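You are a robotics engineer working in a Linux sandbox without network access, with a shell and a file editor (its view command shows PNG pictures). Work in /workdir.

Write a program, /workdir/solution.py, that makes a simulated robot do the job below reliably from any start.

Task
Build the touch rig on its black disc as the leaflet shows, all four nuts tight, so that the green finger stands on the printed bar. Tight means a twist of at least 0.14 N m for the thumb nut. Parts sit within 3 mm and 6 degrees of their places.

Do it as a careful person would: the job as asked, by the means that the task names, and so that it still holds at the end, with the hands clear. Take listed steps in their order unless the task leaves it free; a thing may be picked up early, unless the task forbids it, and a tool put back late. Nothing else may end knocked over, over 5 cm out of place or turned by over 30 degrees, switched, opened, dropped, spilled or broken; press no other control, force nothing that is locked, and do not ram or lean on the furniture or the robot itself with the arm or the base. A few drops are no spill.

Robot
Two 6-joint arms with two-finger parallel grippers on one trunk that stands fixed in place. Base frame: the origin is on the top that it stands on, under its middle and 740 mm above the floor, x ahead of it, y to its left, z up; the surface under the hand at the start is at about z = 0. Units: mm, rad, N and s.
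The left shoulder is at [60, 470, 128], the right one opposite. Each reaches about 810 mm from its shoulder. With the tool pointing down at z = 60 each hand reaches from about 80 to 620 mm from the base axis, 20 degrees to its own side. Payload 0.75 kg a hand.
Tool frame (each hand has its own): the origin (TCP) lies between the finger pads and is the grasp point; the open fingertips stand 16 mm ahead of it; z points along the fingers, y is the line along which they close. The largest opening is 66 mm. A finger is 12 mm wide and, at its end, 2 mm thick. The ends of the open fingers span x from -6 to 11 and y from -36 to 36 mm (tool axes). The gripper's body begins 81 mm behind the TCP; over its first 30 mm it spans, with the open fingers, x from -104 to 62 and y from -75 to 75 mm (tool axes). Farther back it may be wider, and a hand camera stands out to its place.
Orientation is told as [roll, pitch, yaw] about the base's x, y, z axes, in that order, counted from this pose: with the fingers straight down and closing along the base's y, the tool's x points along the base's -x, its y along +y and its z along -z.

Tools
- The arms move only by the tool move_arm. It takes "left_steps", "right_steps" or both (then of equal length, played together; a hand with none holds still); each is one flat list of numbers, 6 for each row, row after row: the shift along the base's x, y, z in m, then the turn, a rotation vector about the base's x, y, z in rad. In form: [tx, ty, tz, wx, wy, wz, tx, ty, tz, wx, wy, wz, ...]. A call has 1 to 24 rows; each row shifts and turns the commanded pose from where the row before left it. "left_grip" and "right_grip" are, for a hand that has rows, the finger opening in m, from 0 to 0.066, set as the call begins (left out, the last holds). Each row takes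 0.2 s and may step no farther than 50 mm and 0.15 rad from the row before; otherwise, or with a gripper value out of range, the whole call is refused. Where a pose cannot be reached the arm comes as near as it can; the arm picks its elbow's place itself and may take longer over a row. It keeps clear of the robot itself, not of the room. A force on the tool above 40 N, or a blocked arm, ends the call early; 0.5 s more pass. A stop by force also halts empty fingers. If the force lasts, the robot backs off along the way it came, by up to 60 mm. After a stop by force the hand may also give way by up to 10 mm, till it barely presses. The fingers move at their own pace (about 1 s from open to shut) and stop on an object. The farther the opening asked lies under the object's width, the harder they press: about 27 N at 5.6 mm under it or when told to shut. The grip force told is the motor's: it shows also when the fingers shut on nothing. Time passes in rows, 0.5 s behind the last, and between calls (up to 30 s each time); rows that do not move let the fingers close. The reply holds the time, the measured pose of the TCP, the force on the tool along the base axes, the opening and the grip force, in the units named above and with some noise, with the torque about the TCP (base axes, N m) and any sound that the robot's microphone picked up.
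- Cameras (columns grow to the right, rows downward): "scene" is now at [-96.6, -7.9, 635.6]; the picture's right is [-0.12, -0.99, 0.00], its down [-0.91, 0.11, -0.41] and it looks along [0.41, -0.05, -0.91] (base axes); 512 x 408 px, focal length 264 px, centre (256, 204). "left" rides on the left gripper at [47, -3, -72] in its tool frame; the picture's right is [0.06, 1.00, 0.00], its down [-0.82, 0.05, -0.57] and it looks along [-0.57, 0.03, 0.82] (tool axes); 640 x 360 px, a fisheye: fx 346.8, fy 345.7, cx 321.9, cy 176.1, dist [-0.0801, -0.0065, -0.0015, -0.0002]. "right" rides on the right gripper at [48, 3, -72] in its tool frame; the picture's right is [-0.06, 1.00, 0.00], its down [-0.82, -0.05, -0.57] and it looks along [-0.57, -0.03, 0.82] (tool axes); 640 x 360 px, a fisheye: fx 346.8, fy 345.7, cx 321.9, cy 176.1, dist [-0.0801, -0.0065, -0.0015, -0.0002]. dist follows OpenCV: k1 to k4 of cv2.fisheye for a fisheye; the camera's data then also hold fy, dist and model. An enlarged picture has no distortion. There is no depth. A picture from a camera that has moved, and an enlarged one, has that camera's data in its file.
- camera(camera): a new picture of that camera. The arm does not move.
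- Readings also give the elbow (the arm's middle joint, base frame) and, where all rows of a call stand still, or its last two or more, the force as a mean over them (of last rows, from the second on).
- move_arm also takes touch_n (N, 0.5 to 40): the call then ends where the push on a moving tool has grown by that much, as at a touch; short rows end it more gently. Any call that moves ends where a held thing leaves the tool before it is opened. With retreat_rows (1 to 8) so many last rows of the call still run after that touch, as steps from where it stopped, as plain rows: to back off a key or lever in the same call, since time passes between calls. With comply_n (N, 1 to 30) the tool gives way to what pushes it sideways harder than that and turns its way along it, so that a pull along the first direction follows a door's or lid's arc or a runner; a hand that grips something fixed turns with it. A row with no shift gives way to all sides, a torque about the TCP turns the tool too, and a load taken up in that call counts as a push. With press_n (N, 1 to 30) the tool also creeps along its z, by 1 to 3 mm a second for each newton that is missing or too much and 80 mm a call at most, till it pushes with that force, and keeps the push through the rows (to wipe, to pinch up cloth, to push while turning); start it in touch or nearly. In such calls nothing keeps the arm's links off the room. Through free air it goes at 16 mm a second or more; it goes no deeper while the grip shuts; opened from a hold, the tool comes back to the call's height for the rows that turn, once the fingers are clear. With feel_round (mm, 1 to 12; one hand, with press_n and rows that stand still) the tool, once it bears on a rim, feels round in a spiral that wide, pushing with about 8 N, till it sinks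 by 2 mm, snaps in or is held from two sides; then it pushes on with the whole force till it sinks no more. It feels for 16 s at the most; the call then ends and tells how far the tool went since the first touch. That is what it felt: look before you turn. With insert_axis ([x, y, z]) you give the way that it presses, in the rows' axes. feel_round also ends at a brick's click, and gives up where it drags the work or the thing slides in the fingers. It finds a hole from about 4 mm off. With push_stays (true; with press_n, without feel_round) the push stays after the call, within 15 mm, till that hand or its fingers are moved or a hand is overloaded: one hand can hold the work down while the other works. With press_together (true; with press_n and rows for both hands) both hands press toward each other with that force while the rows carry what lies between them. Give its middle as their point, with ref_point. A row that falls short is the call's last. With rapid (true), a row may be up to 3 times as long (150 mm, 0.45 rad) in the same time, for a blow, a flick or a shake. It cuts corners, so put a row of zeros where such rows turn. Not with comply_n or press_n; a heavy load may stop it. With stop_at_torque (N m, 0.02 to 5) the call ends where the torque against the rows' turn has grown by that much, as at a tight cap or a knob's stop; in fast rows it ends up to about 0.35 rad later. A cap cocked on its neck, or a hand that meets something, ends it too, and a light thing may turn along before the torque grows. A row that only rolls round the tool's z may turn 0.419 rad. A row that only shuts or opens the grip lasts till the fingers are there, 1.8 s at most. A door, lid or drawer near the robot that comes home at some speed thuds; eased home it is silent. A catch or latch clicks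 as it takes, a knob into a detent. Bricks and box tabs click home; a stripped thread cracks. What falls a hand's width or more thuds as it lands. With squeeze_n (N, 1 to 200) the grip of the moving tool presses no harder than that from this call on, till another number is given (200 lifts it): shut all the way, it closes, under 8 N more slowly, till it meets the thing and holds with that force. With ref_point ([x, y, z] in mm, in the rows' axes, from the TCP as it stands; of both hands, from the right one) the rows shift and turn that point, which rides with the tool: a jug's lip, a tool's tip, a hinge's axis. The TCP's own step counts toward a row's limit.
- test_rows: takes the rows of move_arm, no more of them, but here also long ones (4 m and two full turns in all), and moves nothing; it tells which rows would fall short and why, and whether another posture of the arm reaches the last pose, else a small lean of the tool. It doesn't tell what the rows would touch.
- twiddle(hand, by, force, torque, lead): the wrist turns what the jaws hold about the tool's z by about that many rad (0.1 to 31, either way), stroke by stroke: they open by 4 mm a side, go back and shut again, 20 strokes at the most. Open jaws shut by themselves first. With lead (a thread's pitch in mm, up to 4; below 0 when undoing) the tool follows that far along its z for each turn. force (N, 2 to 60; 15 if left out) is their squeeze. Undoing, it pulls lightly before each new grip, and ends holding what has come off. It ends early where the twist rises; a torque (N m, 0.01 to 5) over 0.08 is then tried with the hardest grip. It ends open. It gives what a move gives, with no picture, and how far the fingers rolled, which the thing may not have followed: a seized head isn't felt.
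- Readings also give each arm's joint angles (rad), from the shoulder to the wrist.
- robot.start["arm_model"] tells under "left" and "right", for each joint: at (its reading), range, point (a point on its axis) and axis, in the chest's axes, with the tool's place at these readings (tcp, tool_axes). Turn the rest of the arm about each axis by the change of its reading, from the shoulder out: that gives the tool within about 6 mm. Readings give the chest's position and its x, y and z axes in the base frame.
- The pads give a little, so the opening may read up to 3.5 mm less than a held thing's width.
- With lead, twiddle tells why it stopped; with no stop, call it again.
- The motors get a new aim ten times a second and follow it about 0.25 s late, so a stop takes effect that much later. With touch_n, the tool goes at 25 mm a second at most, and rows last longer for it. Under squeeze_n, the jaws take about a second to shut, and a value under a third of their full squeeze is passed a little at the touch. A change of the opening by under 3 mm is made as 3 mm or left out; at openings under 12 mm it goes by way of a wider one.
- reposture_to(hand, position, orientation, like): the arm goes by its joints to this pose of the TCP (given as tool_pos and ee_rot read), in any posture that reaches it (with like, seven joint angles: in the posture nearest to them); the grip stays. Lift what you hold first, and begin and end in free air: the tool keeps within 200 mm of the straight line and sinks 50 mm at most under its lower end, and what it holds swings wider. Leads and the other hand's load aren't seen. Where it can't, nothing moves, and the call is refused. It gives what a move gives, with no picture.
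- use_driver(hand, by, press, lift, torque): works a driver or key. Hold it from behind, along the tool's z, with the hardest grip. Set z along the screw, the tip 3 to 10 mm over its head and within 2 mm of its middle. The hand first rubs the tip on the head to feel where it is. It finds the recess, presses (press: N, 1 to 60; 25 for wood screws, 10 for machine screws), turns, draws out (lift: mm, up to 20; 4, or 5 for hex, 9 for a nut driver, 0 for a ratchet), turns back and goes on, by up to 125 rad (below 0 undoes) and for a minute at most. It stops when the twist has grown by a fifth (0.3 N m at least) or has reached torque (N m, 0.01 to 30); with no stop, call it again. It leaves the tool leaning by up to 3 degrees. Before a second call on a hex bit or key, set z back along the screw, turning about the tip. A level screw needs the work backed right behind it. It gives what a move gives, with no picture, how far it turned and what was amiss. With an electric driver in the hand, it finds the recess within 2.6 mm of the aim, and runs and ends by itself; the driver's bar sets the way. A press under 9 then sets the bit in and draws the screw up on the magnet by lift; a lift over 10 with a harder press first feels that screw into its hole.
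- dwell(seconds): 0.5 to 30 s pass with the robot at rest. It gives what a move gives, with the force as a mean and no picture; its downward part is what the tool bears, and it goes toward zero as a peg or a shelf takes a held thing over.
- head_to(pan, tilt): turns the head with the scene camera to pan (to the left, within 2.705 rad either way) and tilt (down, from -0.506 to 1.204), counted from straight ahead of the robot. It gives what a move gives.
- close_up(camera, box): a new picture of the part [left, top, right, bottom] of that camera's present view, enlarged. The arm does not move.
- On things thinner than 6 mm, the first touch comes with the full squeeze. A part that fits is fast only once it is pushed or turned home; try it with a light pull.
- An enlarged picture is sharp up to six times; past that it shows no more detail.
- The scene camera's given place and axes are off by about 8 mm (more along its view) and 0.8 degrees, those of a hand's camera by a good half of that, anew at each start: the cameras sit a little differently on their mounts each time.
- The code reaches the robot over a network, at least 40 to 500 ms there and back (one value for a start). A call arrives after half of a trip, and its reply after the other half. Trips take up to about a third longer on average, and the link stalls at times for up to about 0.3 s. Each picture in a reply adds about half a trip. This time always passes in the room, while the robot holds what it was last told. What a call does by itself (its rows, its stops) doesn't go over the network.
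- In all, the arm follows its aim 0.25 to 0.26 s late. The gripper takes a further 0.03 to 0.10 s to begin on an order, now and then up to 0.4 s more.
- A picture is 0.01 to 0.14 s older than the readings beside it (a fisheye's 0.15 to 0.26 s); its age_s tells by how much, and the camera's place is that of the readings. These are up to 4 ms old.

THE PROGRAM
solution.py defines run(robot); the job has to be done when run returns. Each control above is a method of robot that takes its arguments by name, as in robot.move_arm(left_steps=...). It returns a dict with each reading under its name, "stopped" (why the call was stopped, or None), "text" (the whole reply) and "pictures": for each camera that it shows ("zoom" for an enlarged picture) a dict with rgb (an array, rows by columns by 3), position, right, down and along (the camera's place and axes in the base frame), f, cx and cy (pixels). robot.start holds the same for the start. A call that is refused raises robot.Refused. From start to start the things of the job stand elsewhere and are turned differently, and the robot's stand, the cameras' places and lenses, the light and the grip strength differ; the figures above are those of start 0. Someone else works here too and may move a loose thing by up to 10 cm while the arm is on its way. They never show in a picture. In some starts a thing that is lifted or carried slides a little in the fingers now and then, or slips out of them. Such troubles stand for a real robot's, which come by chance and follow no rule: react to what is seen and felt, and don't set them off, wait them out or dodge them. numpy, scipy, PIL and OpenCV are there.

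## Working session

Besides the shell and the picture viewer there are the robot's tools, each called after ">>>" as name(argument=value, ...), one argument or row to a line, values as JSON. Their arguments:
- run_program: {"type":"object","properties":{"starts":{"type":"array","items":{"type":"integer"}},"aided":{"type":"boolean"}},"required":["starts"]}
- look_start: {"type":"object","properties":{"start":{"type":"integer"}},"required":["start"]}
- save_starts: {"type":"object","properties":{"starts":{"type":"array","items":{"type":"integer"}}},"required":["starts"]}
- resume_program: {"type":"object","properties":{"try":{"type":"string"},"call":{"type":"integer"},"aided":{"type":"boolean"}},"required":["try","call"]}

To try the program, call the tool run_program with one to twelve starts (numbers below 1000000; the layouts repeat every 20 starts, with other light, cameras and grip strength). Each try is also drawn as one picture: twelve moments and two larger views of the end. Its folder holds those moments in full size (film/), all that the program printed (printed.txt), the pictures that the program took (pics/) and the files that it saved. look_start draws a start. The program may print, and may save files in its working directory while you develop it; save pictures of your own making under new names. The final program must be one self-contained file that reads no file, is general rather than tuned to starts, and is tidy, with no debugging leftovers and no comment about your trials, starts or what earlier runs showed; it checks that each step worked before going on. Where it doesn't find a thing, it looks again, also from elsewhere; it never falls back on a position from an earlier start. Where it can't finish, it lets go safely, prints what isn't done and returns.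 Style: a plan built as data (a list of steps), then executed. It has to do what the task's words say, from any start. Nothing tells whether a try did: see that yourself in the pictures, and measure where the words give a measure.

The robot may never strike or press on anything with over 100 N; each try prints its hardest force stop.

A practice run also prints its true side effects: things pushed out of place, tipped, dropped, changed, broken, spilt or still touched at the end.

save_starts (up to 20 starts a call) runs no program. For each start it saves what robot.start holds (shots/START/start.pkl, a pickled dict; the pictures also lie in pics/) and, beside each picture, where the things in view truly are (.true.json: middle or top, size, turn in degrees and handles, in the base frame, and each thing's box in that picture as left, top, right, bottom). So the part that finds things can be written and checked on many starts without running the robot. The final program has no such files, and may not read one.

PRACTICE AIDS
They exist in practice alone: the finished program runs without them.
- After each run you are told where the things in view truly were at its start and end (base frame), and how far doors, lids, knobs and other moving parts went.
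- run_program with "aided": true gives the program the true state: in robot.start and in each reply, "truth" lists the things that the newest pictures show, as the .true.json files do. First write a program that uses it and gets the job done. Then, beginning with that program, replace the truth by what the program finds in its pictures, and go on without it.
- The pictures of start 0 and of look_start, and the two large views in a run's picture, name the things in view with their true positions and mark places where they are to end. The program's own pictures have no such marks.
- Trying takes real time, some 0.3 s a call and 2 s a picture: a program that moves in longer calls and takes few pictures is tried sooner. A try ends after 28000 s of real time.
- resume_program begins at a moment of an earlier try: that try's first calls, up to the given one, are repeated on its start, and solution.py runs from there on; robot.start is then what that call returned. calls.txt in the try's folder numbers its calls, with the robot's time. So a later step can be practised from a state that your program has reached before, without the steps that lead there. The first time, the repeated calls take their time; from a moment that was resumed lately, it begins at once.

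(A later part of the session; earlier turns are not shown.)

```bash
cd /workdir && cat src/f_steps.py
```

```text
# ---------------------------------------------------------------- handling

PARKED = {'left': at(280, 340, 190) @ DOWN, 'right': at(300, -380, 220) @ DOWN}
PAD = 2.0
PITCH, STROKE, TIGHT = 1.0, 2.7, 0.23


def piece_ends(bodies):
    """The middles of the ends of all solid pieces, each with the piece's radius."""
    return np.array([[*moved(pose, (x, y, z)), np.hypot(half_x, half_y * (kind == 'box'))]
                     for model, pose in bodies for kind, x, y, foot, top, half_x, half_y in model
                     if kind in SOLID for z in (foot, top)])


def travel(bench, arm, goal, opening=None):
    """Takes the hand to a pose: up, across above all that stands on the way, and down."""
    start = arm.tool
    load = piece_ends(bench.bodies(arm.side) + [([rod(arm.opening / 2 + 20, 0, TIPS)], start)])
    radius = (np.linalg.norm(load[:, :2] - start[:2, 3], axis=1) + load[:, 3]).max()
    things = piece_ends([body for station in bench.stations for body in bench.bodies(station)])
    line = np.linspace(start[:2, 3], goal[:2, 3], 30)
    near = np.linalg.norm(things[:, None, :2] - line, axis=2).min(1) < radius + things[:, 3]
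    level = things[near, 2].max(initial=0) + 22 + start[2, 3] - load[:, 2].min()
    poses = [raised(pose, max(level - pose[2, 3], least)) for pose, least in ((start, 0), (goal, 8))]
    arm.move(*poses, goal, opening=opening)


def overview(bench, arm, station):
    middle = moved(bench.stations[station], (*BASES[station][0][1:3], 0))
    travel(bench, arm, at(max(middle[0] + 20, 170), middle[1], 170) @ DOWN)
    bench.look(arm, station, WIDE_BOX)
    bench.known.add((arm.side, station))


def grasp_pose(bench, part, yaw, lean=0.0):
    tips = bench.pose_of(part) @ at(z=KINDS[part.kind].tips + 3 * abs(lean), yaw=yaw)
    return tips @ DOWN @ frame(turn([0, -lean, 0])) @ at(-PAD - np.clip(8 * lean, -3, 3), 0, -TIPS)


def lean_for(arm, place):
    """How far the hand has to lean toward its shoulder to reach a place."""
    away = norm((place[:3, 3] - arm.points[0])[:2]) + 0.25 * max(place[2, 3] - 40, 0)
    return np.arcsin(np.clip((away - 515) / 270, 0, 0.5))


def locate(bench, arm, part):
    if not bench.find_standing(bench.look(arm, part.owner), part):
        raise Trouble(f'the {part.kind} is not where it was')


def take_hold(bench, arm, part, yaws, lean=0.0):
    """Grips a standing part, with the first of the hand's yaws that the arm reaches."""
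    kind = KINDS[part.kind]
    above = part.height - kind.tips

    def grasp(yaw, height):
        return raised(grasp_pose(bench, part, yaw, lean), height)

    travel(bench, arm, grasp(yaws[0], above + 22), kind.width + 10)
    yaw = next((yaw for yaw in yaws if arm.reaches(grasp(yaw, above + 22), grasp(yaw, -6))), None)
    if yaw is None:
        raise Trouble(f'the {part.kind} is out of reach')
    if yaw != yaws[0]:
        arm.move(grasp(yaw, above + 30), grasp(yaw, above + 18))
    locate(bench, arm, part)
    arm.sink(grasp(yaw, above + 4), TIPS * UP, 1.5, 3)
    arm.sink(grasp(yaw, 0), TIPS * UP, 0.8)
    arm.grip(0)
    note('grip', opening=arm.opening, off=gap(grasp(yaw, 0), arm.tool)[:3], yaw=yaw / DEG, lean=lean / DEG)
    if abs(arm.opening - kind.width + 1.5) > 3:
        raise Trouble(f'the fingers missed the {part.kind}')
    bench.put(part, bench.pose_of(part), arm.side)
    arm.held, arm.held_yaw = part, yaw
    bench.find_held(arm.picture(NEAR_BOX), arm, fresh=True)
    note('held', at=part.pose[:3, 3], up=part.pose[:3, 2] / DEG)


def let_go(bench, arm, pose):
    """Opens the fingers and lifts the hand off the part, which is expected to end at the pose."""
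    part, kind = arm.held, KINDS[arm.held.kind]
    arm.grip(kind.width + 12)
    bench.put(part, pose, 'disc')
    arm.held = None
    arm.lift(moved(pose, part.height * UP)[2] + 17 - moved(arm.tool, TIPS * UP)[2])


def pick(bench, arm, part, place):
    kind = KINDS[part.kind]
    lean, yaws = lean_for(arm, raised(place, kind.tips)), (90,)
    if part.kind == 'locating pin' and norm(gap(bench.pose_of(bench.part('collared post')), bench.pose_of(part))[:2]) < 90:
        lean = -22 * DEG
    elif lean < 4 * DEG or 90 not in kind.yaws:
        lean, yaws = 0, kind.yaws
    take_hold(bench, arm, part, arm.handed * DEG * np.array(yaws), lean)
    arm.lift(kind.lift + 8)


def seat_pose(bench, arm, place):
    """The tool's pose that brings the held part to a place, turned as suits the hand."""
    part, kind = arm.held, KINDS[arm.held.kind]
    spare = wrapped(yaw_of(place @ inv(part.pose)) - yaw_of(bench.stations['disc']) - arm.held_yaw)
    part.pose = part.pose @ at(yaw=spare - wrapped(spare, kind.period * DEG) if kind.period else spare)
    return place @ inv(part.pose)


def place_of(bench, step):
    return (bench.stations['disc'] if step.on == 'disc' else bench.pose_of(bench.part(step.on))) @ step.place


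class Seating:
    """The way of a held part down to its place."""

    def __init__(self, bench, arm, step):
        self.bench, self.arm, self.step = bench, arm, step
        self.part, self.kind = bench.part(step.kind, step.number), KINDS[step.kind]

    def goal(self, height):
        return seat_pose(self.bench, self.arm, place_of(self.bench, self.step) @ at(z=height))

    @property
    def miss(self):
        return gap(self.bench.pose_of(self.part), place_of(self.bench, self.step))

    @property
    def height(self):
        return self.miss[2]

    def look(self):
        bench, arm = self.bench, self.arm
        loose = bench.part(self.step.on) if self.step.on in ('printed bar', 'finger arm') else None
        view = bench.look(arm, 'disc', but=loose if self.step.on == 'finger arm' else None)
        if loose and not bench.find_standing(view, loose):
            raise Trouble(f'the {loose.kind} has moved')
        if not bench.find_held(view, arm):
            raise Trouble(f'the {self.part.kind} is not seen in the fingers')
        note('seen', d=self.miss[:3], r=self.miss[3:] / DEG, F=arm.force)

    def approach(self):
        travel(self.bench, self.arm, self.goal(self.kind.depth + 24))
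        self.look()
        self.arm.sink(self.goal(self.kind.depth + 9), self.part.pose[:3, 3], 1.5, 3)

    def align(self, gate):
        """Brings the part exactly over its place, a little above the gate's height."""
        askew = (0.35 if self.kind.period == 180 else 1.2) * DEG
        for allowed in (0.7, 0.9, 1.2, 1.6, 2.2):
            self.look()
            off = self.arm.sink(self.goal(gate + 2.5), self.part.pose[:3, 3], 0.4, askew=askew)
            note('aligned', d=self.miss[:3], r=self.miss[3:] / DEG, F=self.arm.force)
            if off < allowed:
                return
            self.rise(gate)
        raise Trouble(f'the hand does not come to rest over the place of the {self.part.kind}')

    def rise(self, gate):
        self.arm.lift(14, self.goal(gate))
        self.arm.move(self.goal(min(self.height - 3, gate + 9)), pace=6)

    def push(self, down_to=0.0):
        """Lowers the part until it is there or blocked."""
        stalls = 0
        while self.height > down_to + 1.2 and stalls < (1 if self.arm.force[2] > 11 else 3):
            before = self.height
            if stalls:
                self.arm.press(3)
            else:
                self.arm.nudge(self.goal(max(before - 6, down_to - 0.5)), self.part.pose[:3, 3], 0.6, pressing=True)
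            stalls = stalls + 1 if before - self.height < 1.5 else 0
            note('push', d=self.miss[:3], r=self.miss[3:] / DEG, F=self.arm.force)

    def feel(self):
        reply = self.arm.play_rows(np.zeros(12), press_n=6, feel_round=2, insert_axis=[0, 0, -1])
        self.arm.aim = self.arm.joints
        note('felt', x=reply['stopped'])

    def release(self, rise=0):
        """Lets go, and looks whether the part has come to its place or is up to so much higher."""
        let_go(self.bench, self.arm, place_of(self.bench, self.step))
        seen = self.bench.find_standing(self.bench.look(self.arm, 'disc', but=self.part), self.part, rise=rise)
        note('PLACED ' + self.part.kind, d=self.miss[:3], r=self.miss[3:] / DEG, seen=seen)
        if not seen:
            raise Trouble(f'the {self.part.kind} is not seen at its place')


def fetch(bench, arm, step):
    seating = Seating(bench, arm, step)
    if arm.held is None:
        if (arm.side, seating.part.owner) not in bench.known:
            overview(bench, arm, seating.part.owner)
        pick(bench, arm, seating.part, place_of(bench, step))
    seating.approach()
    return seating


# ---------------------------------------------------------------- the steps

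def plug(bench, arm, step):
    """Puts a part onto a peg or into a hole, feeling for the fit where it is blocked."""
    seating = fetch(bench, arm, step)
    gate = seating.kind.depth
    home = max(2.6, gate / 4.5)
    for attempt in range(6):
        seating.align(gate)
        seating.push()
        seating.look()
        if seating.height > home and norm(seating.miss[:2]) < 1.8 and attempt % 2 == 0:
            seating.feel()
            seating.look()
            if home < seating.height < gate - 2:
                seating.push()
                seating.look()
        if seating.height < home:
            break
        gate = min(seating.height, seating.kind.depth)
        seating.rise(gate)
    else:
        raise Trouble(f'the {step.kind} does not go in')
    seating.release(rise=6)
    if seating.height > 2.6:
        raise Trouble(f'the {step.kind} sits too high')


def lay(bench, arm, step):
    """Lays a part down loosely."""
    seating = fetch(bench, arm, step)
    seating.align(-0.5)
    seating.release()


def lower_finger(bench, arm, step):
    """Lowers the finger through its guide, lightly held, and stands it upright on the bar."""
    seating = fetch(bench, arm, step)
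    gate = seating.kind.depth
    arm.grip(0, squeeze=2)
    for _ in range(4):
        seating.align(gate)
        guide = moved(bench.part(step.on).pose, (-33, 0, 10))
        seating.push(8)
        seating.look()
        if seating.height < 14:
            break
        seating.rise(gate)
    else:
        raise Trouble('the finger does not go through its guide')
    seating.step = step._replace(on='disc', place=at(guide[0] - 0.4, 0, BAR_TOP))
    arm.sink(seating.goal(3), seating.part.pose[:3, 3], 0.5)
    seating.push(-0.3)
    note('righted', d=seating.miss[:3], r=seating.miss[3:] / DEG, F=arm.force, guide=guide)
    seating.release(rise=6)


def stir_bar(bench, arm):
    """Moves the bar in small circles on its plate, so that hanging pins find their holes."""
    bar, plate = bench.part('printed bar'), bench.part('upper plate')
    take_hold(bench, arm, bar, [arm.handed * 90 * DEG])
    middle = raised(seat_pose(bench, arm, bench.pose_of(plate) @ at(z=6)), 0)
    arm.relax()
    arm.nudge(raised(middle, arm.tool[2, 3] - middle[2, 3]), bar.pose[:3, 3])
    angle = np.linspace(0, 6 * np.pi, 25)
    spiral = 2.0 * np.sin(angle / 6)[:, None] * np.c_[np.cos(angle), np.sin(angle)]
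    arm.play_rows(np.c_[np.diff(spiral, axis=0) / 1000, np.zeros((24, 4))])
    note('stirred', d=gap(bench.pose_of(bar), bench.pose_of(plate))[:3], F=arm.force)
    let_go(bench, arm, bench.pose_of(plate) @ at(z=6))
    locate(bench, arm, bar)


def drop_pin(bench, arm, step):
    """Starts a pin in its hole and lets it slide home: a push on it would tip the loose stack."""
    seating = fetch(bench, arm, step)
    gate, pin = seating.kind.depth, seating.part
    arm.grip(0, squeeze=1)
    for _ in range(4):
        seating.align(gate)
        seating.push(gate - 3.5)
        seating.look()
        if seating.height < gate - 2:
            break
        seating.rise(gate)
    else:
        raise Trouble('the pin does not go in')
    seating.release(rise=10)
    for _ in range(3):
        if seating.height < 1.5:
            return
        watch = arm.tool
        stir_bar(bench, arm)
        travel(bench, arm, watch)
        bench.put(pin, place_of(bench, step))
        bench.find_standing(bench.look(arm, 'disc', but=pin), pin, rise=10)
        note('PIN', d=seating.miss[:3])
    raise Trouble('the pin does not slide home')


def tighten(bench, arm, step):
    """Runs a nut down in whole turns of the wrist, then slowly on to well over the twist asked."""
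    nut = bench.part(step.kind, step.number)

    def grasp():
        middle = bench.pose_of(nut)[:3, 3]
        return at(*middle[:2], 33.5 + 0.3 * (middle[2] - 28) + TIPS, yaw_of(arm.tool)) @ DOWN

    def turn_left():
        view = bench.look(arm, 'disc', but=nut)
        pose, support = bench.match(view, nut, lattice(0.5, 0.5, 0.5, 2), [0], [0.3, 0.3, 1.5, LEVEL, LEVEL, LEVEL])
        if support < 0.5:
            raise Trouble('the nut is not seen on its stud')
        height = pose[2, 3] - step.place[2, 3]
        nut.pose = raised(step.place, height)
        note('nut', up=height, miss=arm.miss(grasp(), TIPS * UP), tilt=gap(grasp(), arm.tool)[3:5] / DEG)
        return height / PITCH * 2 * np.pi

    def approach():
        travel(bench, arm, raised(grasp(), 36), 28)
        arm.roll(0.3 - arm.wound)
        arm.true_spindle(-3)
        bench.look(arm, 'disc', but=nut)
        arm.sink(raised(grasp(), 15), TIPS * UP, 1.5, 3)
        arm.sink(raised(grasp(), 1), TIPS * UP, 0.8)
        arm.relax()

    def centre(within):
        for _ in range(4):
            miss = arm.miss(grasp(), TIPS * UP)
            if norm(miss[:2]) < within and abs(miss[2]) < within + 0.8:
                break
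            arm.nudge(grasp(), TIPS * UP, 0.8)
            if abs(miss[2]) > 1.5:
                arm.relax()

    firm, stopped = 0, True
    for _ in range(22):
        if stopped:
            approach()
        left = turn_left()
        centre(1)
        arm.grip(0)
        gripped = arm.tool
        stopped = left > 1 and not firm and arm.roll(min(left - 0.8, STROKE - arm.wound), stop_at_torque=0.15)['stopped']
        while not stopped and firm < 3 and arm.wound < STROKE - 0.1:
            stopped = arm.roll(0.15 if arm.twist > 0.12 else 0.25 if firm else 0.4, still=2)['stopped']
            slipping = norm(arm.miss(gripped, TIPS * UP)[:2]) > 2
            firm += arm.twist > (0.15 if slipping else TIGHT)
            note('twist', t=arm.twist, w=arm.opening, miss=arm.miss(gripped, TIPS * UP), firm=firm)
            if slipping:
                break
        note('stroke', w=arm.opening, miss=arm.miss(grasp(), TIPS * UP), stopped=stopped)
        arm.grip(28)
        if firm == 3 and turn_left() < 2.4 * np.pi:
            arm.lift(32)
            arm.roll(-arm.wound)
            return
        firm %= 3
        if stopped:
            arm.lift(32)
        elif arm.wound > STROKE - 1:
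            centre(2)
            arm.roll((-STROKE - arm.wound) / 2)
            arm.true_spindle(-STROKE - arm.wound)
    raise Trouble('the nut does not get tight')


def draw_out(bench, arm, step):
    """Takes the finger arm, by the end wall of its square hole, from beside the shoulder to where it can be gripped."""
    part = bench.part(step.kind)

    def pinch(aside, height, pose=None):
        wall = (bench.pose_of(part) if pose is None else pose) @ at(43, aside, part.height + height, 90 * DEG)
        return wall @ DOWN @ frame(turn([0, 22 * DEG, 0])) @ at(-PAD, 0, -TIPS)

    for _ in range(4):
        if bench.pose_of(part)[1, 3] > -305:
            return
        travel(bench, arm, pinch(30, 45), 26)
        locate(bench, arm, part)
        arm.move(pinch(8, 22), opening=13)
        aside = next((aside for aside in (0, 1.5, 3) if arm.reaches(pinch(aside, 8), pinch(aside, -5))), None)
        if aside is None:
            raise Trouble(f'the {part.kind} is out of reach')
        locate(bench, arm, part)
        arm.sink(pinch(aside + 2, 7), TIPS * UP, 1.5, 3)
        arm.sink(pinch(aside, aside - 3), TIPS * UP, 1.0, 0.7)
        note('pinch', aside=aside, miss=arm.miss(pinch(aside, -3), TIPS * UP), F=arm.force)
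        arm.grip(0)
        note('pinch', w=arm.opening)
        end = bench.stations[step.on] @ step.place
        if arm.opening > 2:
            arm.move(pinch(aside + 2, 3), pinch(38, 3), pinch(-42, 3, end), pinch(aside, 3, end), pace=8)
            arm.sink(pinch(aside, aside - 2, end), TIPS * UP, 5)
            bench.put(part, end)
        note('pinch', w=arm.opening)
        arm.grip(13)
        arm.move(arm.tool @ at(z=-45), pace=8)
        arm.move(pinch(35, 70), opening=40)
        view = bench.look(arm, step.on, WIDE_BOX, but=part)
        pose, support = bench.match(view, part, lattice(2, 40, 90, 0), np.arange(-45, 46, 3) * DEG,
                                    [50, 50, 0.05, LEVEL, LEVEL, 1], slack=2)
        if support < 0.5:
            raise Trouble(f'the {part.kind} is not seen')
        bench.put(part, pose)
    raise Trouble(f'the {part.kind} does not come out')


# ---------------------------------------------------------------- the plan

Step = namedtuple('Step', 'action kind number hand on place')

PLAN = (
    [Step(plug, 'spacer', i, 'left', 'disc', at(*stud, 10)) for i, stud in enumerate(STUDS)]
    + [Step(plug, 'lower plate', 0, 'left', 'disc', at(z=22))]
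    + [Step(plug, 'thumb nut', i, 'left', 'disc', at(*stud, 34)) for i, stud in enumerate(STUDS)]
    + [Step(tighten, 'thumb nut', i, 'left' if y > 0 else 'right', 'disc', at(x, y, 28)) for i, (x, y) in enumerate(STUDS)]
    + [Step(plug, 'load cell', 0, 'left', 'lower plate', at(z=-4)),
       Step(plug, 'upper plate', 0, 'right', 'load cell', at(z=28)),
       Step(lay, 'printed bar', 0, 'right', 'upper plate', at(z=6))]
    + [Step(drop_pin, 'locating pin', i, 'right', 'printed bar', at(*hole, -5.5)) for i, hole in enumerate(PIN_HOLES)]
    + [Step(plug, 'collared post', 0, 'right', 'disc', at(66, 0, 10)),
       Step(draw_out, 'finger arm', 0, 'right', 'tray B', at(82, -30, 7)),
       Step(plug, 'finger arm', 0, 'right', 'collared post', at(-33, 0, 93)),
       Step(lower_finger, 'test finger', 0, 'right', 'finger arm', at(-33, 0, -19))]
)


def get_ready(bench):
    view = View(bench.robot.start['pictures']['scene'])
    for station in REGIONS:
        bench.survey(view, station)
    for side, tray in (('right', 'tray B'), ('left', 'tray A')):
        arm = bench.arms[side]
        arm.move(at(220, arm.tool[1, 3], 220) @ DOWN, PARKED[side])
        arm.find_fingers(NEAR_BOX)


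def regroup(bench, arm):
    """After trouble, frees the hand and lifts it clear."""
    if arm.held is not None and arm.opening < KINDS[arm.held.kind].width - 4.5:
        note('LOST ' + arm.held.kind)
        raise RuntimeError('lost')
    if arm.held is None:
        arm.grip(min(arm.opening + 12, 66))
    arm.lift(np.clip(220 - arm.tool[2, 3], 5, 60))
    if abs(arm.wound) > 1.5 and arm.held is None:
        arm.roll(-arm.wound)
    if arm.held is None:
        bench.known -= {(arm.side, station) for station in bench.stations}


def do_step(bench, step):
    arm = bench.arms[step.hand]
    for _ in range(3):
        try:
            for other in bench.arms.values():
                if other is not arm and norm(gap(other.tool, PARKED[other.side])[:3]) > 60:
                    travel(bench, other, PARKED[other.side])
            if (arm.side, 'disc') not in bench.known:
                overview(bench, arm, 'disc')
            return step.action(bench, arm, step)
        except (Trouble, bench.robot.Refused) as trouble:
            print(f'{step.kind}: {trouble}')
            note(f'TROUBLE {trouble}')
            regroup(bench, arm)
    raise Trouble(f'the {step.kind} is not done')


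def run(robot):
    bench = Bench(robot)
    get_ready(bench)
    for step in PLAN:
        do_step(bench, step)
```

```bash
cd /workdir && cat src/c_vision.py
```

```text
# ---------------------------------------------------------------- seeing

CORNERS = np.array([[1, 1, 0], [-1, 1, 0], [-1, -1, 0], [1, -1, 0]], float)
UP = np.array([0.0, 0.0, 1.0])


def line_points(a, b, step):
    length = norm(b - a)
    margin = min(0.3, 2.0 / length)
    share = np.linspace(margin, 1 - margin, max(1, int(length / step)))[:, None]
    return a + share * (b - a), np.tile((b - a) / length, (len(share), 1))


def circle_points(centre, radius, step):
    angle = np.linspace(0, 2 * np.pi, max(10, int(2 * np.pi * radius / step)), endpoint=False)
    cos, sin = np.cos(angle), np.sin(angle)
    return centre + radius * np.c_[cos, sin, 0 * cos], np.c_[-sin, cos, 0 * cos]


def edge_points(piece, eye, step):
    """Points on the edges of one piece of a model, and the edges' directions there."""
    kind, x, y, foot, top, half_x, half_y = piece
    step = step * max(1.0, np.sqrt(max(half_x, half_y) / 10))
    middle = np.array([x, y, 0.0])
    levels = (top, foot) if kind in SOLID else (top,)
    if kind in ('rod', 'ring'):
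        edges = [circle_points(middle + z * UP, half_x, step) for z in levels]
        away = np.hypot(*(eye - middle)[:2])
        sides = []
        if away > half_x:
            bearing = np.arctan2(eye[1] - y, eye[0] - x) + np.arccos(half_x / away) * np.array([1, -1])
            sides = middle + half_x * np.c_[np.cos(bearing), np.sin(bearing), [0, 0]]
    else:
        sides = middle + CORNERS * [half_x, half_y, 0]
        edges = [line_points(sides[i - 1] + z * UP, sides[i] + z * UP, step)
                 for z in levels for i in range(4)]
    if kind in SOLID:
        edges += [line_points(side + foot * UP, side + top * UP, step) for side in sides]
    return np.vstack([e[0] for e in edges]), np.vstack([e[1] for e in edges])


def surface_points(bodies, step=3):
    """Points on all edges of the solid pieces of bodies, each a (model, pose)."""
    return np.vstack([moved(pose, edge_points(piece, 1e3 * CORNERS[0], step)[0])
                      for model, pose in bodies for piece in model if piece[0] in SOLID])


def hidden_by(model, points, eye, margin):
    """Which points the model's solids, grown by the margin, hide from the eye."""
    hidden = np.zeros(len(points), bool)
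    ray = eye - points + 1e-9
    for kind, x, y, foot, top, half_x, half_y in model:
        if kind not in SOLID:
            continue
        start = points - [x, y, (foot + top) / 2]
        half = np.array([half_x, half_y, (top - foot) / 2]) + margin
        a, b = (-half - start) / ray, (half - start) / ray
        enter, leave = np.minimum(a, b).max(1), np.maximum(a, b).min(1)
        if kind == 'rod':
            speed = (ray[:, :2] ** 2).sum(1)
            nearest = -(start[:, :2] * ray[:, :2]).sum(1) / speed
            chord = nearest ** 2 - ((start[:, :2] ** 2).sum(1) - half[0] ** 2) / speed
            chord = np.sqrt(np.maximum(chord, 0))
            enter, leave = np.maximum(enter, nearest - chord), np.minimum(leave, nearest + chord)
        hidden |= np.maximum(enter, 0) < np.minimum(leave, 1)
    return hidden


class View:
    """One undistorted picture, with the pose of its camera."""

    def __init__(self, picture):
        self.rgb = picture['rgb']
        self.f, self.centre = picture['f'], np.array([picture['cx'], picture['cy']])
        self.pose = frame(np.array([picture[k] for k in ('right', 'down', 'along')]).T,
                          picture['position'])
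        self.size = np.array(self.rgb.shape[1::-1])
        self.blocked = np.zeros(self.rgb.shape[:2], np.uint8)
        self.mount, self.opening = np.eye(4), 0.0
        smooth = cv2.GaussianBlur(self.rgb.astype(np.float32), (0, 0), 0.9)
        level = np.sqrt(cv2.GaussianBlur(smooth.mean(2), (0, 0), 6) + 10)[..., None]
        self.grey = smooth.mean(2)
        self.slope = [cv2.Sobel(smooth, -1, *order) / (8 * level) for order in ((1, 0), (0, 1))]
        self.grain = max(0.025, float(np.median(np.linalg.norm(self.slope[0][::3, ::3], axis=2))))
        self.maps = {}

    def project(self, points):
        local = moved(inv(self.pose), points)
        return local[..., :2] / np.maximum(local[..., 2:], 1) * self.f + self.centre

    def on_level(self, pixels, z):
        ray = np.c_[(np.atleast_2d(pixels) - self.centre) / self.f, np.ones(np.size(pixels) // 2)]
        ray = ray @ self.pose[:3, :3].T
        return self.pose[:3, 3] + ray * ((z - self.pose[2, 3]) / ray[:, 2:])

    def shows(self, points, border=3):
        pixel = self.project(points)
        inside = ((pixel >= border) & (pixel < self.size - border)).all(-1)
        column, row = np.clip(pixel, 0, self.size - 1).astype(int).T
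        between_fingers = np.abs(moved(self.mount @ inv(self.pose), points)[:, 1]) < self.opening / 2 + 1
        return inside & (between_fingers | (self.blocked[row, column] == 0))

    def sample(self, image, pixel):
        pixel = pixel.astype(np.float32)
        return cv2.remap(image, pixel[..., 0], pixel[..., 1], cv2.INTER_LINEAR)

    def normals(self, points, directions):
        along = self.project(points + 0.1 * directions) - self.project(points)
        return along[:, ::-1] * [-1, 1] / (np.linalg.norm(along, axis=1, keepdims=True) + 1e-9)

    def outline(self, bodies, others=(), pixels=7, border=3):
        """The visible edge points of bodies, each a (model, pose), with others in the way."""
        eye = self.pose[:3, 3]
        points, directions = [np.zeros((0, 3))], [np.zeros((0, 3))]
        for model, pose in bodies:
            local_eye = moved(inv(pose), eye)
            for piece in model:
                distance = norm(local_eye - [piece[1], piece[2], piece[4]])
                p, d = edge_points(piece, local_eye, pixels * distance / self.f)
                points.append(moved(pose, p))
                directions.append(d @ pose[:3, :3].T)
        points, directions = np.vstack(points), np.vstack(directions)
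        sight = (points - eye) / np.linalg.norm(points - eye, axis=1, keepdims=True)
        keep = self.shows(points, border) & (np.abs((sight * directions).sum(1)) < 0.985)
        points, directions = points[keep], directions[keep]
        for group, margin in ((bodies, -0.05), (others, 1.0)):
            for model, pose in group:
                back = inv(pose)
                keep = ~hidden_by(model, moved(back, points), moved(back, eye), margin)
                points, directions = points[keep], directions[keep]
        return points, directions

    def edge_maps(self, reach):
        """For eight directions, how surely an edge of that direction lies near each pixel."""
        reach = max(1, int(round(reach)))
        if reach not in self.maps:
            gx, gy = self.slope
            xx, xy, yy = ((a * b).sum(2) for a, b in ((gx, gx), (gx, gy), (gy, gy)))
            power = np.hypot(xx - yy, 2 * xy) + 1e-9
            sure = power / (power + (10 * self.grain) ** 2)
            spot = cv2.getStructuringElement(cv2.MORPH_ELLIPSE, (2 * (reach // 2) + 1,) * 2)
            maps = []
            for angle in np.arange(8) * np.pi / 4:
                agree = np.maximum(((xx - yy) * np.cos(angle) + 2 * xy * np.sin(angle)) / power, 0)
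                found = (sure * agree ** 2).astype(np.float32)
                maps.append(cv2.GaussianBlur(cv2.dilate(found, spot), (0, 0), 0.4 * reach + 0.3))
            self.maps[reach] = np.pad(np.array(maps), ((0, 0), (1, 1), (1, 1)))
        return self.maps[reach]

    def search(self, outline, pivot, shifts, yaws=(0.0,), slack=1.5, count=1):
        """The motions, of those tried, that lay the outline best on the picture's edges."""
        points, directions = outline
        if len(points) < 8:
            return [np.eye(4)]
        maps = self.edge_maps(slack * self.f / norm(points.mean(0) - self.pose[:3, 3]))
        local_shifts = (shifts @ self.pose[:3, :3]).astype(np.float32)
        scores = np.zeros((len(yaws), len(shifts)), np.float32)
        for row, yaw in zip(scores, yaws):
            spin = about(pivot, np.r_[0, 0, 0, 0, 0, yaw])
            spun = moved(spin, points)
            normal = self.normals(spun, directions @ spin[:3, :3].T)
            layers = np.round(np.arctan2(normal[:, 1], normal[:, 0]) * 8 / np.pi).astype(int) % 8
            for point, layer in zip(moved(inv(self.pose), spun).astype(np.float32), layers):
                local = point + local_shifts
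                pixel = local[:, :2] * (self.f / np.maximum(local[:, 2:], 1)) + (self.centre + 1.5)
                column, line = np.clip(pixel, 0, self.size + 1).astype(int).T
                row += maps[layer, line, column]
        motions = []
        for _ in range(count):
            i, j = np.unravel_index(scores.argmax(), scores.shape)
            motions.append(about(pivot, np.r_[shifts[j], 0, 0, yaws[i]]))
            scores[:, np.linalg.norm((shifts - shifts[j])[:, :2], axis=1) < 4 * slack] = -1
        return motions

    def scores(self, outline, pivot, changes, slack):
        """How well an outline lies on the picture's edges after each of these shifts and turns."""
        points, directions = outline
        axes = Rotation.from_rotvec(changes[:, 3:]).as_matrix().transpose(0, 2, 1)
        points = (points - pivot) @ axes + (pivot + changes[:, :3])[:, None]
        pixel = self.project(points)
        along = self.project(points + 0.1 * directions @ axes) - pixel
        layers = np.round(np.arctan2(along[..., 0], -along[..., 1]) * 8 / np.pi).astype(int) % 8
        pixel = np.clip(pixel + 1.5, 0, self.size + 1).astype(int)
        maps = self.edge_maps(slack * self.f / norm(pivot - self.pose[:3, 3]))
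        return maps[layers, pixel[..., 1], pixel[..., 0]].mean(1)

    def without(self, bodies):
        """The same view, blind to the fingers and to the edges of these bodies."""
        known = self.blocked.copy()
        column, row = self.project(self.outline(bodies, pixels=1)[0]).astype(int).T
        known[row, column] = 1
        view = copy.copy(self)
        view.slope = [slope * (cv2.dilate(known, np.ones((7, 7), np.uint8)) == 0)[..., None] for slope in self.slope]
        view.maps = {}
        return view

    def edges_near(self, pixel, normal, reach):
        """Offsets along each normal of the five strongest edges, and how sure each is."""
        offsets = np.arange(-reach - 1, reach + 2)
        along = normal[:, ::-1] * [1, -1]
        across = 0
        for side in (-2, 0, 2):
            grid = (pixel + side * along)[:, None] + offsets[None, :, None] * normal[:, None]
            across = across + sum(self.sample(self.slope[k], grid) * normal[:, k, None, None]
                                  for k in (0, 1)) / 3
        power = np.linalg.norm(across, axis=2) / self.grain
        before, here, after = power[:, :-2], power[:, 1:-1], power[:, 2:]
        peaks = np.where((here > before) & (here >= after) & (here > 2.5), here, 0)
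        place = offsets[1:-1] + 0.5 * (before - after) / np.minimum(before - 2 * here + after, -1e-6)
        best = np.argsort(-peaks, axis=1)[:, :5]
        peaks = np.take_along_axis(peaks, best, 1)
        return np.where(peaks > 0, np.take_along_axis(place, best, 1), 1e3), peaks / (peaks + 8)

    def rates(self, points, pivot):
        """How the pixels of points change with a shift and a turn about the pivot."""
        here = self.project(points)
        moves = [np.broadcast_to(axis, points.shape) for axis in np.eye(3)]
        moves += [np.cross(axis, points - pivot) for axis in np.eye(3)]
        return np.stack([(self.project(points + 1e-4 * m) - here) / 1e-4 for m in moves], -1)

    def support(self, outline, within=1.5):
        """The share of an outline that lies on edges of the picture."""
        points, directions = outline
        if len(points) < 6:
            return 0.0
        place, sure = self.edges_near(self.project(points), self.normals(points, directions), 4)
        return float(np.minimum(1, 2.5 * (sure * (np.abs(place) < within)).max(1)).mean())

    def fit(self, outline, pivot, spread, reach=8, start=np.zeros(6), marks=None):
        """The motion that lays an outline on the nearest edges, and its covariance.

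        The outline has already been moved by start from where it was expected with the
        given spread. Marks are points with their known pixels.
        """
        points, directions = outline
        prior = np.diag(1 / np.asarray(spread, float) ** 2)
        if len(points) < 6:
            return np.eye(4), np.linalg.inv(prior)
        pixel, normal = self.project(points), self.normals(points, directions)
        place, sure = self.edges_near(pixel, normal, reach)
        change = np.zeros(6)
        for scale in np.r_[np.geomspace(reach / 2, 0.6, 8), 0.6, 0.6]:
            motion = about(pivot, change)
            now = moved(motion, points)
            miss = place - ((self.project(now) - pixel) * normal).sum(1)[:, None]
            liking = sure ** 2 / (1 + (miss / (1.5 * scale)) ** 2) ** 2
            pick = np.arange(len(now)), liking.argmax(1)
            rate = np.einsum('nk,nkj->nj', normal, self.rates(now, pivot + change[:3]))
            miss, weight = miss[pick], liking[pick] / (2 * scale) ** 2
            if marks is not None and len(marks[0]):
                now = moved(motion, marks[0])
                off = marks[1] - self.project(now)
                trust = 4 / scale ** 2 / (1 + (off ** 2).sum(1) / (1.5 * scale) ** 2) ** 2
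                rate = np.vstack([rate, self.rates(now, pivot + change[:3]).reshape(-1, 6)])
                miss, weight = np.r_[miss, off.ravel()], np.r_[weight, trust.repeat(2)]
            stiffness = (rate.T * weight) @ rate + prior
            change += np.linalg.solve(stiffness, rate.T @ (weight * miss) - prior @ (start + change))
        return about(pivot, change), np.linalg.inv(stiffness)

    def ring_marks(self, disc, others, reach):
        """The disc's printed rings that are seen within reach of where they are expected."""
        rings = moved(disc, RINGS)
        keep = self.shows(rings, 8)
        for model, pose in others:
            back = inv(pose)
            keep &= ~hidden_by(model, moved(back, rings + 3 * UP), moved(back, self.pose[:3, 3]), 2.5)
        cell, half = 0.25, 11
        radius = np.hypot(*np.mgrid[-half:half + 1, -half:half + 1]) * cell
        pattern = (1.5 * np.exp(-((radius - 1.8) / 0.35) ** 2) - (radius < 1.45)).astype(np.float32)
        span = int(reach / cell) + half + 1
        grid = np.mgrid[-span:span + 1, -span:span + 1].transpose(1, 2, 0) * cell @ disc[:3, :2].T
        points, pixels = [], []
        for ring in rings[keep]:
            match = cv2.matchTemplate(self.sample(self.grey, self.project(ring + grid)), pattern,
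                                      cv2.TM_CCOEFF_NORMED)
            i, j = np.unravel_index(match.argmax(), match.shape)
            if match[i, j] > 0.6 and 0 < min(i, j) and max(i, j) < len(match) - 1:
                fine = [0.5 * (a - c) / (a - 2 * b + c)
                        for a, b, c in (match[i - 1:i + 2, j], match[i, j - 1:j + 2])]
                points.append(ring)
                pixels.append(self.project(ring + disc[:3, :2] @ (np.add((i, j), fine) + half - span) * cell))
        return np.reshape(points, (-1, 3)), np.reshape(pixels, (-1, 2))


def lattice(step, *reaches):
    """All shifts within the reaches along x, y and z."""
    steps = np.broadcast_to(step, 3)
    return np.array(list(itertools.product(
        *(np.arange(-int(r / s), int(r / s) + 1) * s for r, s in zip(reaches, steps)))), float)
```

```bash
cd /workdir && cat src/z_dev.py tools/build.py tools/ed.py tools/sm.py; ls tools runs
```

```text
# ================================================================ development only
import base64, os, pickle, time, traceback, zlib
np.set_printoptions(precision=2, suppress=True, linewidth=200)
DEV = dict(n=0, t=0, truth=None, pic=None, log=open('notes.txt', 'w'), calls=[])


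def note(tag, view=None, outline=None, **values):
    def show(v):
        if isinstance(v, np.ndarray):
            return '[' + ' '.join('%.2f' % x if abs(x) < 3 else '%.1f' % x for x in v.ravel()) + ']'
        return '%.2f' % v if isinstance(v, (float, np.floating)) else str(v)
    print('%d %.0fs %s' % (DEV['n'], DEV['t'], tag), *('%s=%s' % (k, show(v)) for k, v in values.items()), file=DEV['log'], flush=True)
    if view is not None:
        if not hasattr(view, 'drawn'):
            view.drawn = np.clip(255 * (view.rgb / 255.) ** .7, 0, 255).astype(np.uint8)[..., ::-1].copy()
            view.drawn[cv2.morphologyEx(view.blocked, cv2.MORPH_GRADIENT, np.ones((2, 2), np.uint8)) > 0] = (160, 80, 0)
        for u in view.project(outline[0]):
            cv2.circle(view.drawn, tuple(np.clip(u * 16, -1e5, 1e5).astype(int).tolist()), 12, (0, 0, 255) if tag.startswith('match') else (0, 255, 0), -1, cv2.LINE_AA, 4)
        cv2.imwrite('o%04d.jpg' % DEV['n'], view.drawn, [1, 88])
        DEV['calls'].append(('view', DEV['n'], tag, view.pose.copy()))


def extra(reply):
    return {k: v for k, v in reply.items() if not k.startswith(('left_', 'right_', 'chest', 'head')) and k not in ('text', 'pictures', 'truth', 'time_s') and v is not None}


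class Spy:
    def __init__(self, robot):
        self.inner, self.start, self.Refused = robot, robot.start, robot.Refused

    def __getattr__(self, name):
        def call(**k):
            r = getattr(self.inner, name)(**k)
            DEV['n'] += 1
            DEV['t'] = r.get('time_s', DEV['t'])
            DEV['truth'] = r.get('truth') or DEV['truth']
            DEV['calls'].append((name, DEV['n'], k, {a: b for a, b in r.items() if a not in ('pictures', 'text')},
                                 dump_state() if name in ('close_up', 'camera') else None))
            return r
        return call


def dump_state():
    b = DEV['bench']
    return pickle.dumps(dict(
        bench={k: v for k, v in vars(b).items() if k not in ('robot', 'arms', 'parts')},
        parts=[{k: v for k, v in vars(p).items() if k != 'model'} for p in b.parts],
        arms={s: {k: (b.parts.index(v) if k == 'held' and v else v) for k, v in vars(a).items() if k != 'robot'} for s, a in b.arms.items()}))


def load_state(b, blob):
    s = pickle.loads(blob)
    vars(b).update(s['bench'])
    b.parts = [Part(d['kind'], d['owner'], d['pose']) for d in s['parts']]
    for p, d in zip(b.parts, s['parts']):
        vars(p).update(d)
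    for side, d in s['arms'].items():
        vars(b.arms[side]).update(d)
        if 'held' in d:
            b.arms[side].held = None if d['held'] is None else b.parts[d['held']]


def run(robot):
    robot = Spy(robot)
    if STATE:
        blank = dict(rgb=np.zeros((9, 9, 3), np.uint8), f=1, cx=1, cy=1, right=[1, 0, 0], down=[0, 1, 0], along=[0, 0, 1], position=[0, 0, 0])
        robot.start = dict(robot.start, pictures=dict(left=blank, right=blank, scene=blank))
    bench = DEV['bench'] = Bench(robot)
    states = {}
    try:
        if STATE:
            load_state(bench, zlib.decompress(base64.b64decode(STATE)))
            DEV['n'] = CALL
        else:
            get_ready(bench)
        experiment(bench)
        for i, step in enumerate(PLAN):
            if i in STEPS:
                note('STEP %d %s' % (i, step.kind), cpu=time.process_time())
                do_step(bench, step)
                states[i] = (DEV['n'], dump_state())
    except Exception as e:
        note('FAILED ' + traceback.format_exc())
        print('FAILED', DEV['n'], repr(e))
    try:
        for arm in bench.arms.values():
            travel(bench, arm, PARKED[arm.side])
        robot.close_up(camera='scene', box=[110, 110, 410, 310])
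    except Exception as e:
        print('park', repr(e))
    print('done', list(states), 'calls', DEV['n'], 'cpu %.0f' % time.process_time())
    pickle.dump(dict(states=states, calls=DEV['calls'], start={k: v for k, v in robot.start.items()}), open('log.pkl', 'wb'))
"""build.py final | build.py dev STEPS [run_folder (after_step | cCALL) [experiment.py]]"""
import sys,glob,pickle,base64,zlib,ast
body=''.join(open(f).read() for f in sorted(glob.glob('/workdir/src/[a-y]_*.py')))
if sys.argv[1]=='final':
    lines=body.split('\n'); drop=set()
    for n in ast.walk(ast.parse(body)):
        if isinstance(n,ast.Expr) and isinstance(n.value,ast.Call) and getattr(n.value.func,'id','')=='note': drop|=set(range(n.lineno-1,n.end_lineno))
    body='\n'.join(l for i,l in enumerate(lines) if i not in drop)
else:
    body+=open('/workdir/src/z_dev.py').read()+'\nSTEPS = %r\n'%list(eval(sys.argv[2]))
    if len(sys.argv)>3 and sys.argv[3]!='-':
        L=pickle.load(open('/workdir/runs/%s/log.pkl'%sys.argv[3],'rb'))
        if sys.argv[4][0]=='c': n=int(sys.argv[4][1:]); s=[c[4] for c in L['calls'] if c[1]==n and c[0]!='view'][0]
        else: n,s=L['states'][int(sys.argv[4])]
        body+='CALL = %d\nSTATE = %r\n'%(n,base64.b64encode(zlib.compress(s))); print('resume at call',n)
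    else: body+='STATE = None\n'
    body+=open(sys.argv[5]).read() if len(sys.argv)>5 else 'def experiment(bench): pass\n'
compile(body,'solution.py','exec'); open('/workdir/solution.py','w').write(body)
def sub(f,a,b):
    f='/workdir/src/'+f if not f.startswith('/') else f
    import glob; f=glob.glob(f+'*')[0]
    s=open(f).read(); assert s.count(a)==1,(f,a,s.count(a)); open(f,'w').write(s.replace(a,b))
def between(f,a,b,new):
    import glob; f=glob.glob('/workdir/src/'+f+'*')[0]
    s=open(f).read(); assert s.count(a)==1,(f,a,s.count(a)); i=s.index(a); j=s.index(b,i+len(a)) if b else len(s)
    open(f,'w').write(s[:i]+new+s[j:])
import sys,re,glob
for d in sorted(sum((glob.glob('/workdir/runs/%s*'%a) for a in sys.argv[1:]),[])):
    steps=[];
    for l in open(d+'/notes.txt'):
        m=re.match(r'(\d+) (\d+)s (.*)',l)
        if not m: continue
        n,t,r=int(m[1]),int(m[2]),m[3]
        if r.startswith('STEP'): steps.append(dict(i=r.split()[1],n0=n,n=n,f='',low=1))
        if not steps: continue
        s=steps[-1]; s['n']=n
        for k,c in (('felt','F'),('aligned','a'),('stirred','S'),('TROUBLE','T'),('stroke','|'),('LOST','L')):
            if r.startswith(k): s['f']+=c
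        m=re.match(r'look .* support=([\d.]+) n=(\d)',r)
        if m: s['low']=min(s['low'],float(m[1]))
    print(d.split('/')[-1],' '.join('%s:%d%s%s'%(s['i'],s['n']-s['n0'],s['f'].replace('a','',1) if '|' not in s['f'] else '|%d'%s['f'].count('|')+s['f'].replace('|',''),'(%.2f)'%s['low'] if s['low']<0.66 else '') for s in steps))
runs:
002_start1
003_start0
004_start0
005_start0
006_start0
006_start1
006_start2
006_start3
007_start1
008_start0
009_start0
009_start1
009_start2
010_start1
011_start0
011_start1
012_start1
013_start1
014_start0
014_start1
014_start2
015_start1
015_start2
015_start3
016_start3
017_start3
018_start3
019_start3
020_start0
020_start1
020_start2
021_start2
022_start2
023_start2
024_start2
025_start2
026_start2
027_start1
027_start13
027_start4
027_start5
027_start6
027_start7
028_start10
028_start11
028_start12
028_start14
028_start15
028_start20
028_start23
028_start4
028_start5
028_start7
028_start8
028_start9
029_start0
029_start1
029_start2
029_start3
029_start4
029_start5
029_start6
029_start7
029_start8
029_start9

tools:
a1.py
a2.py
a3.py
a4.py
a5.py
a6.py
a7.py
ac.py
ba.py
ba2.py
ba3.py
build.py
dims.py
dr.py
drift.py
ed.py
fg.py
fin.py
he.py
hv.py
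kin.py
lib.py
mont.py
mv.py
play.py
sc.py
sk.py
sk2.sh
sl.py
sm.py
st.py
tr.py
tw.py
vw.py
```

```bash
cd /workdir && python3 tools/build.py dev "range(24)"
```

```text
(no output)
```

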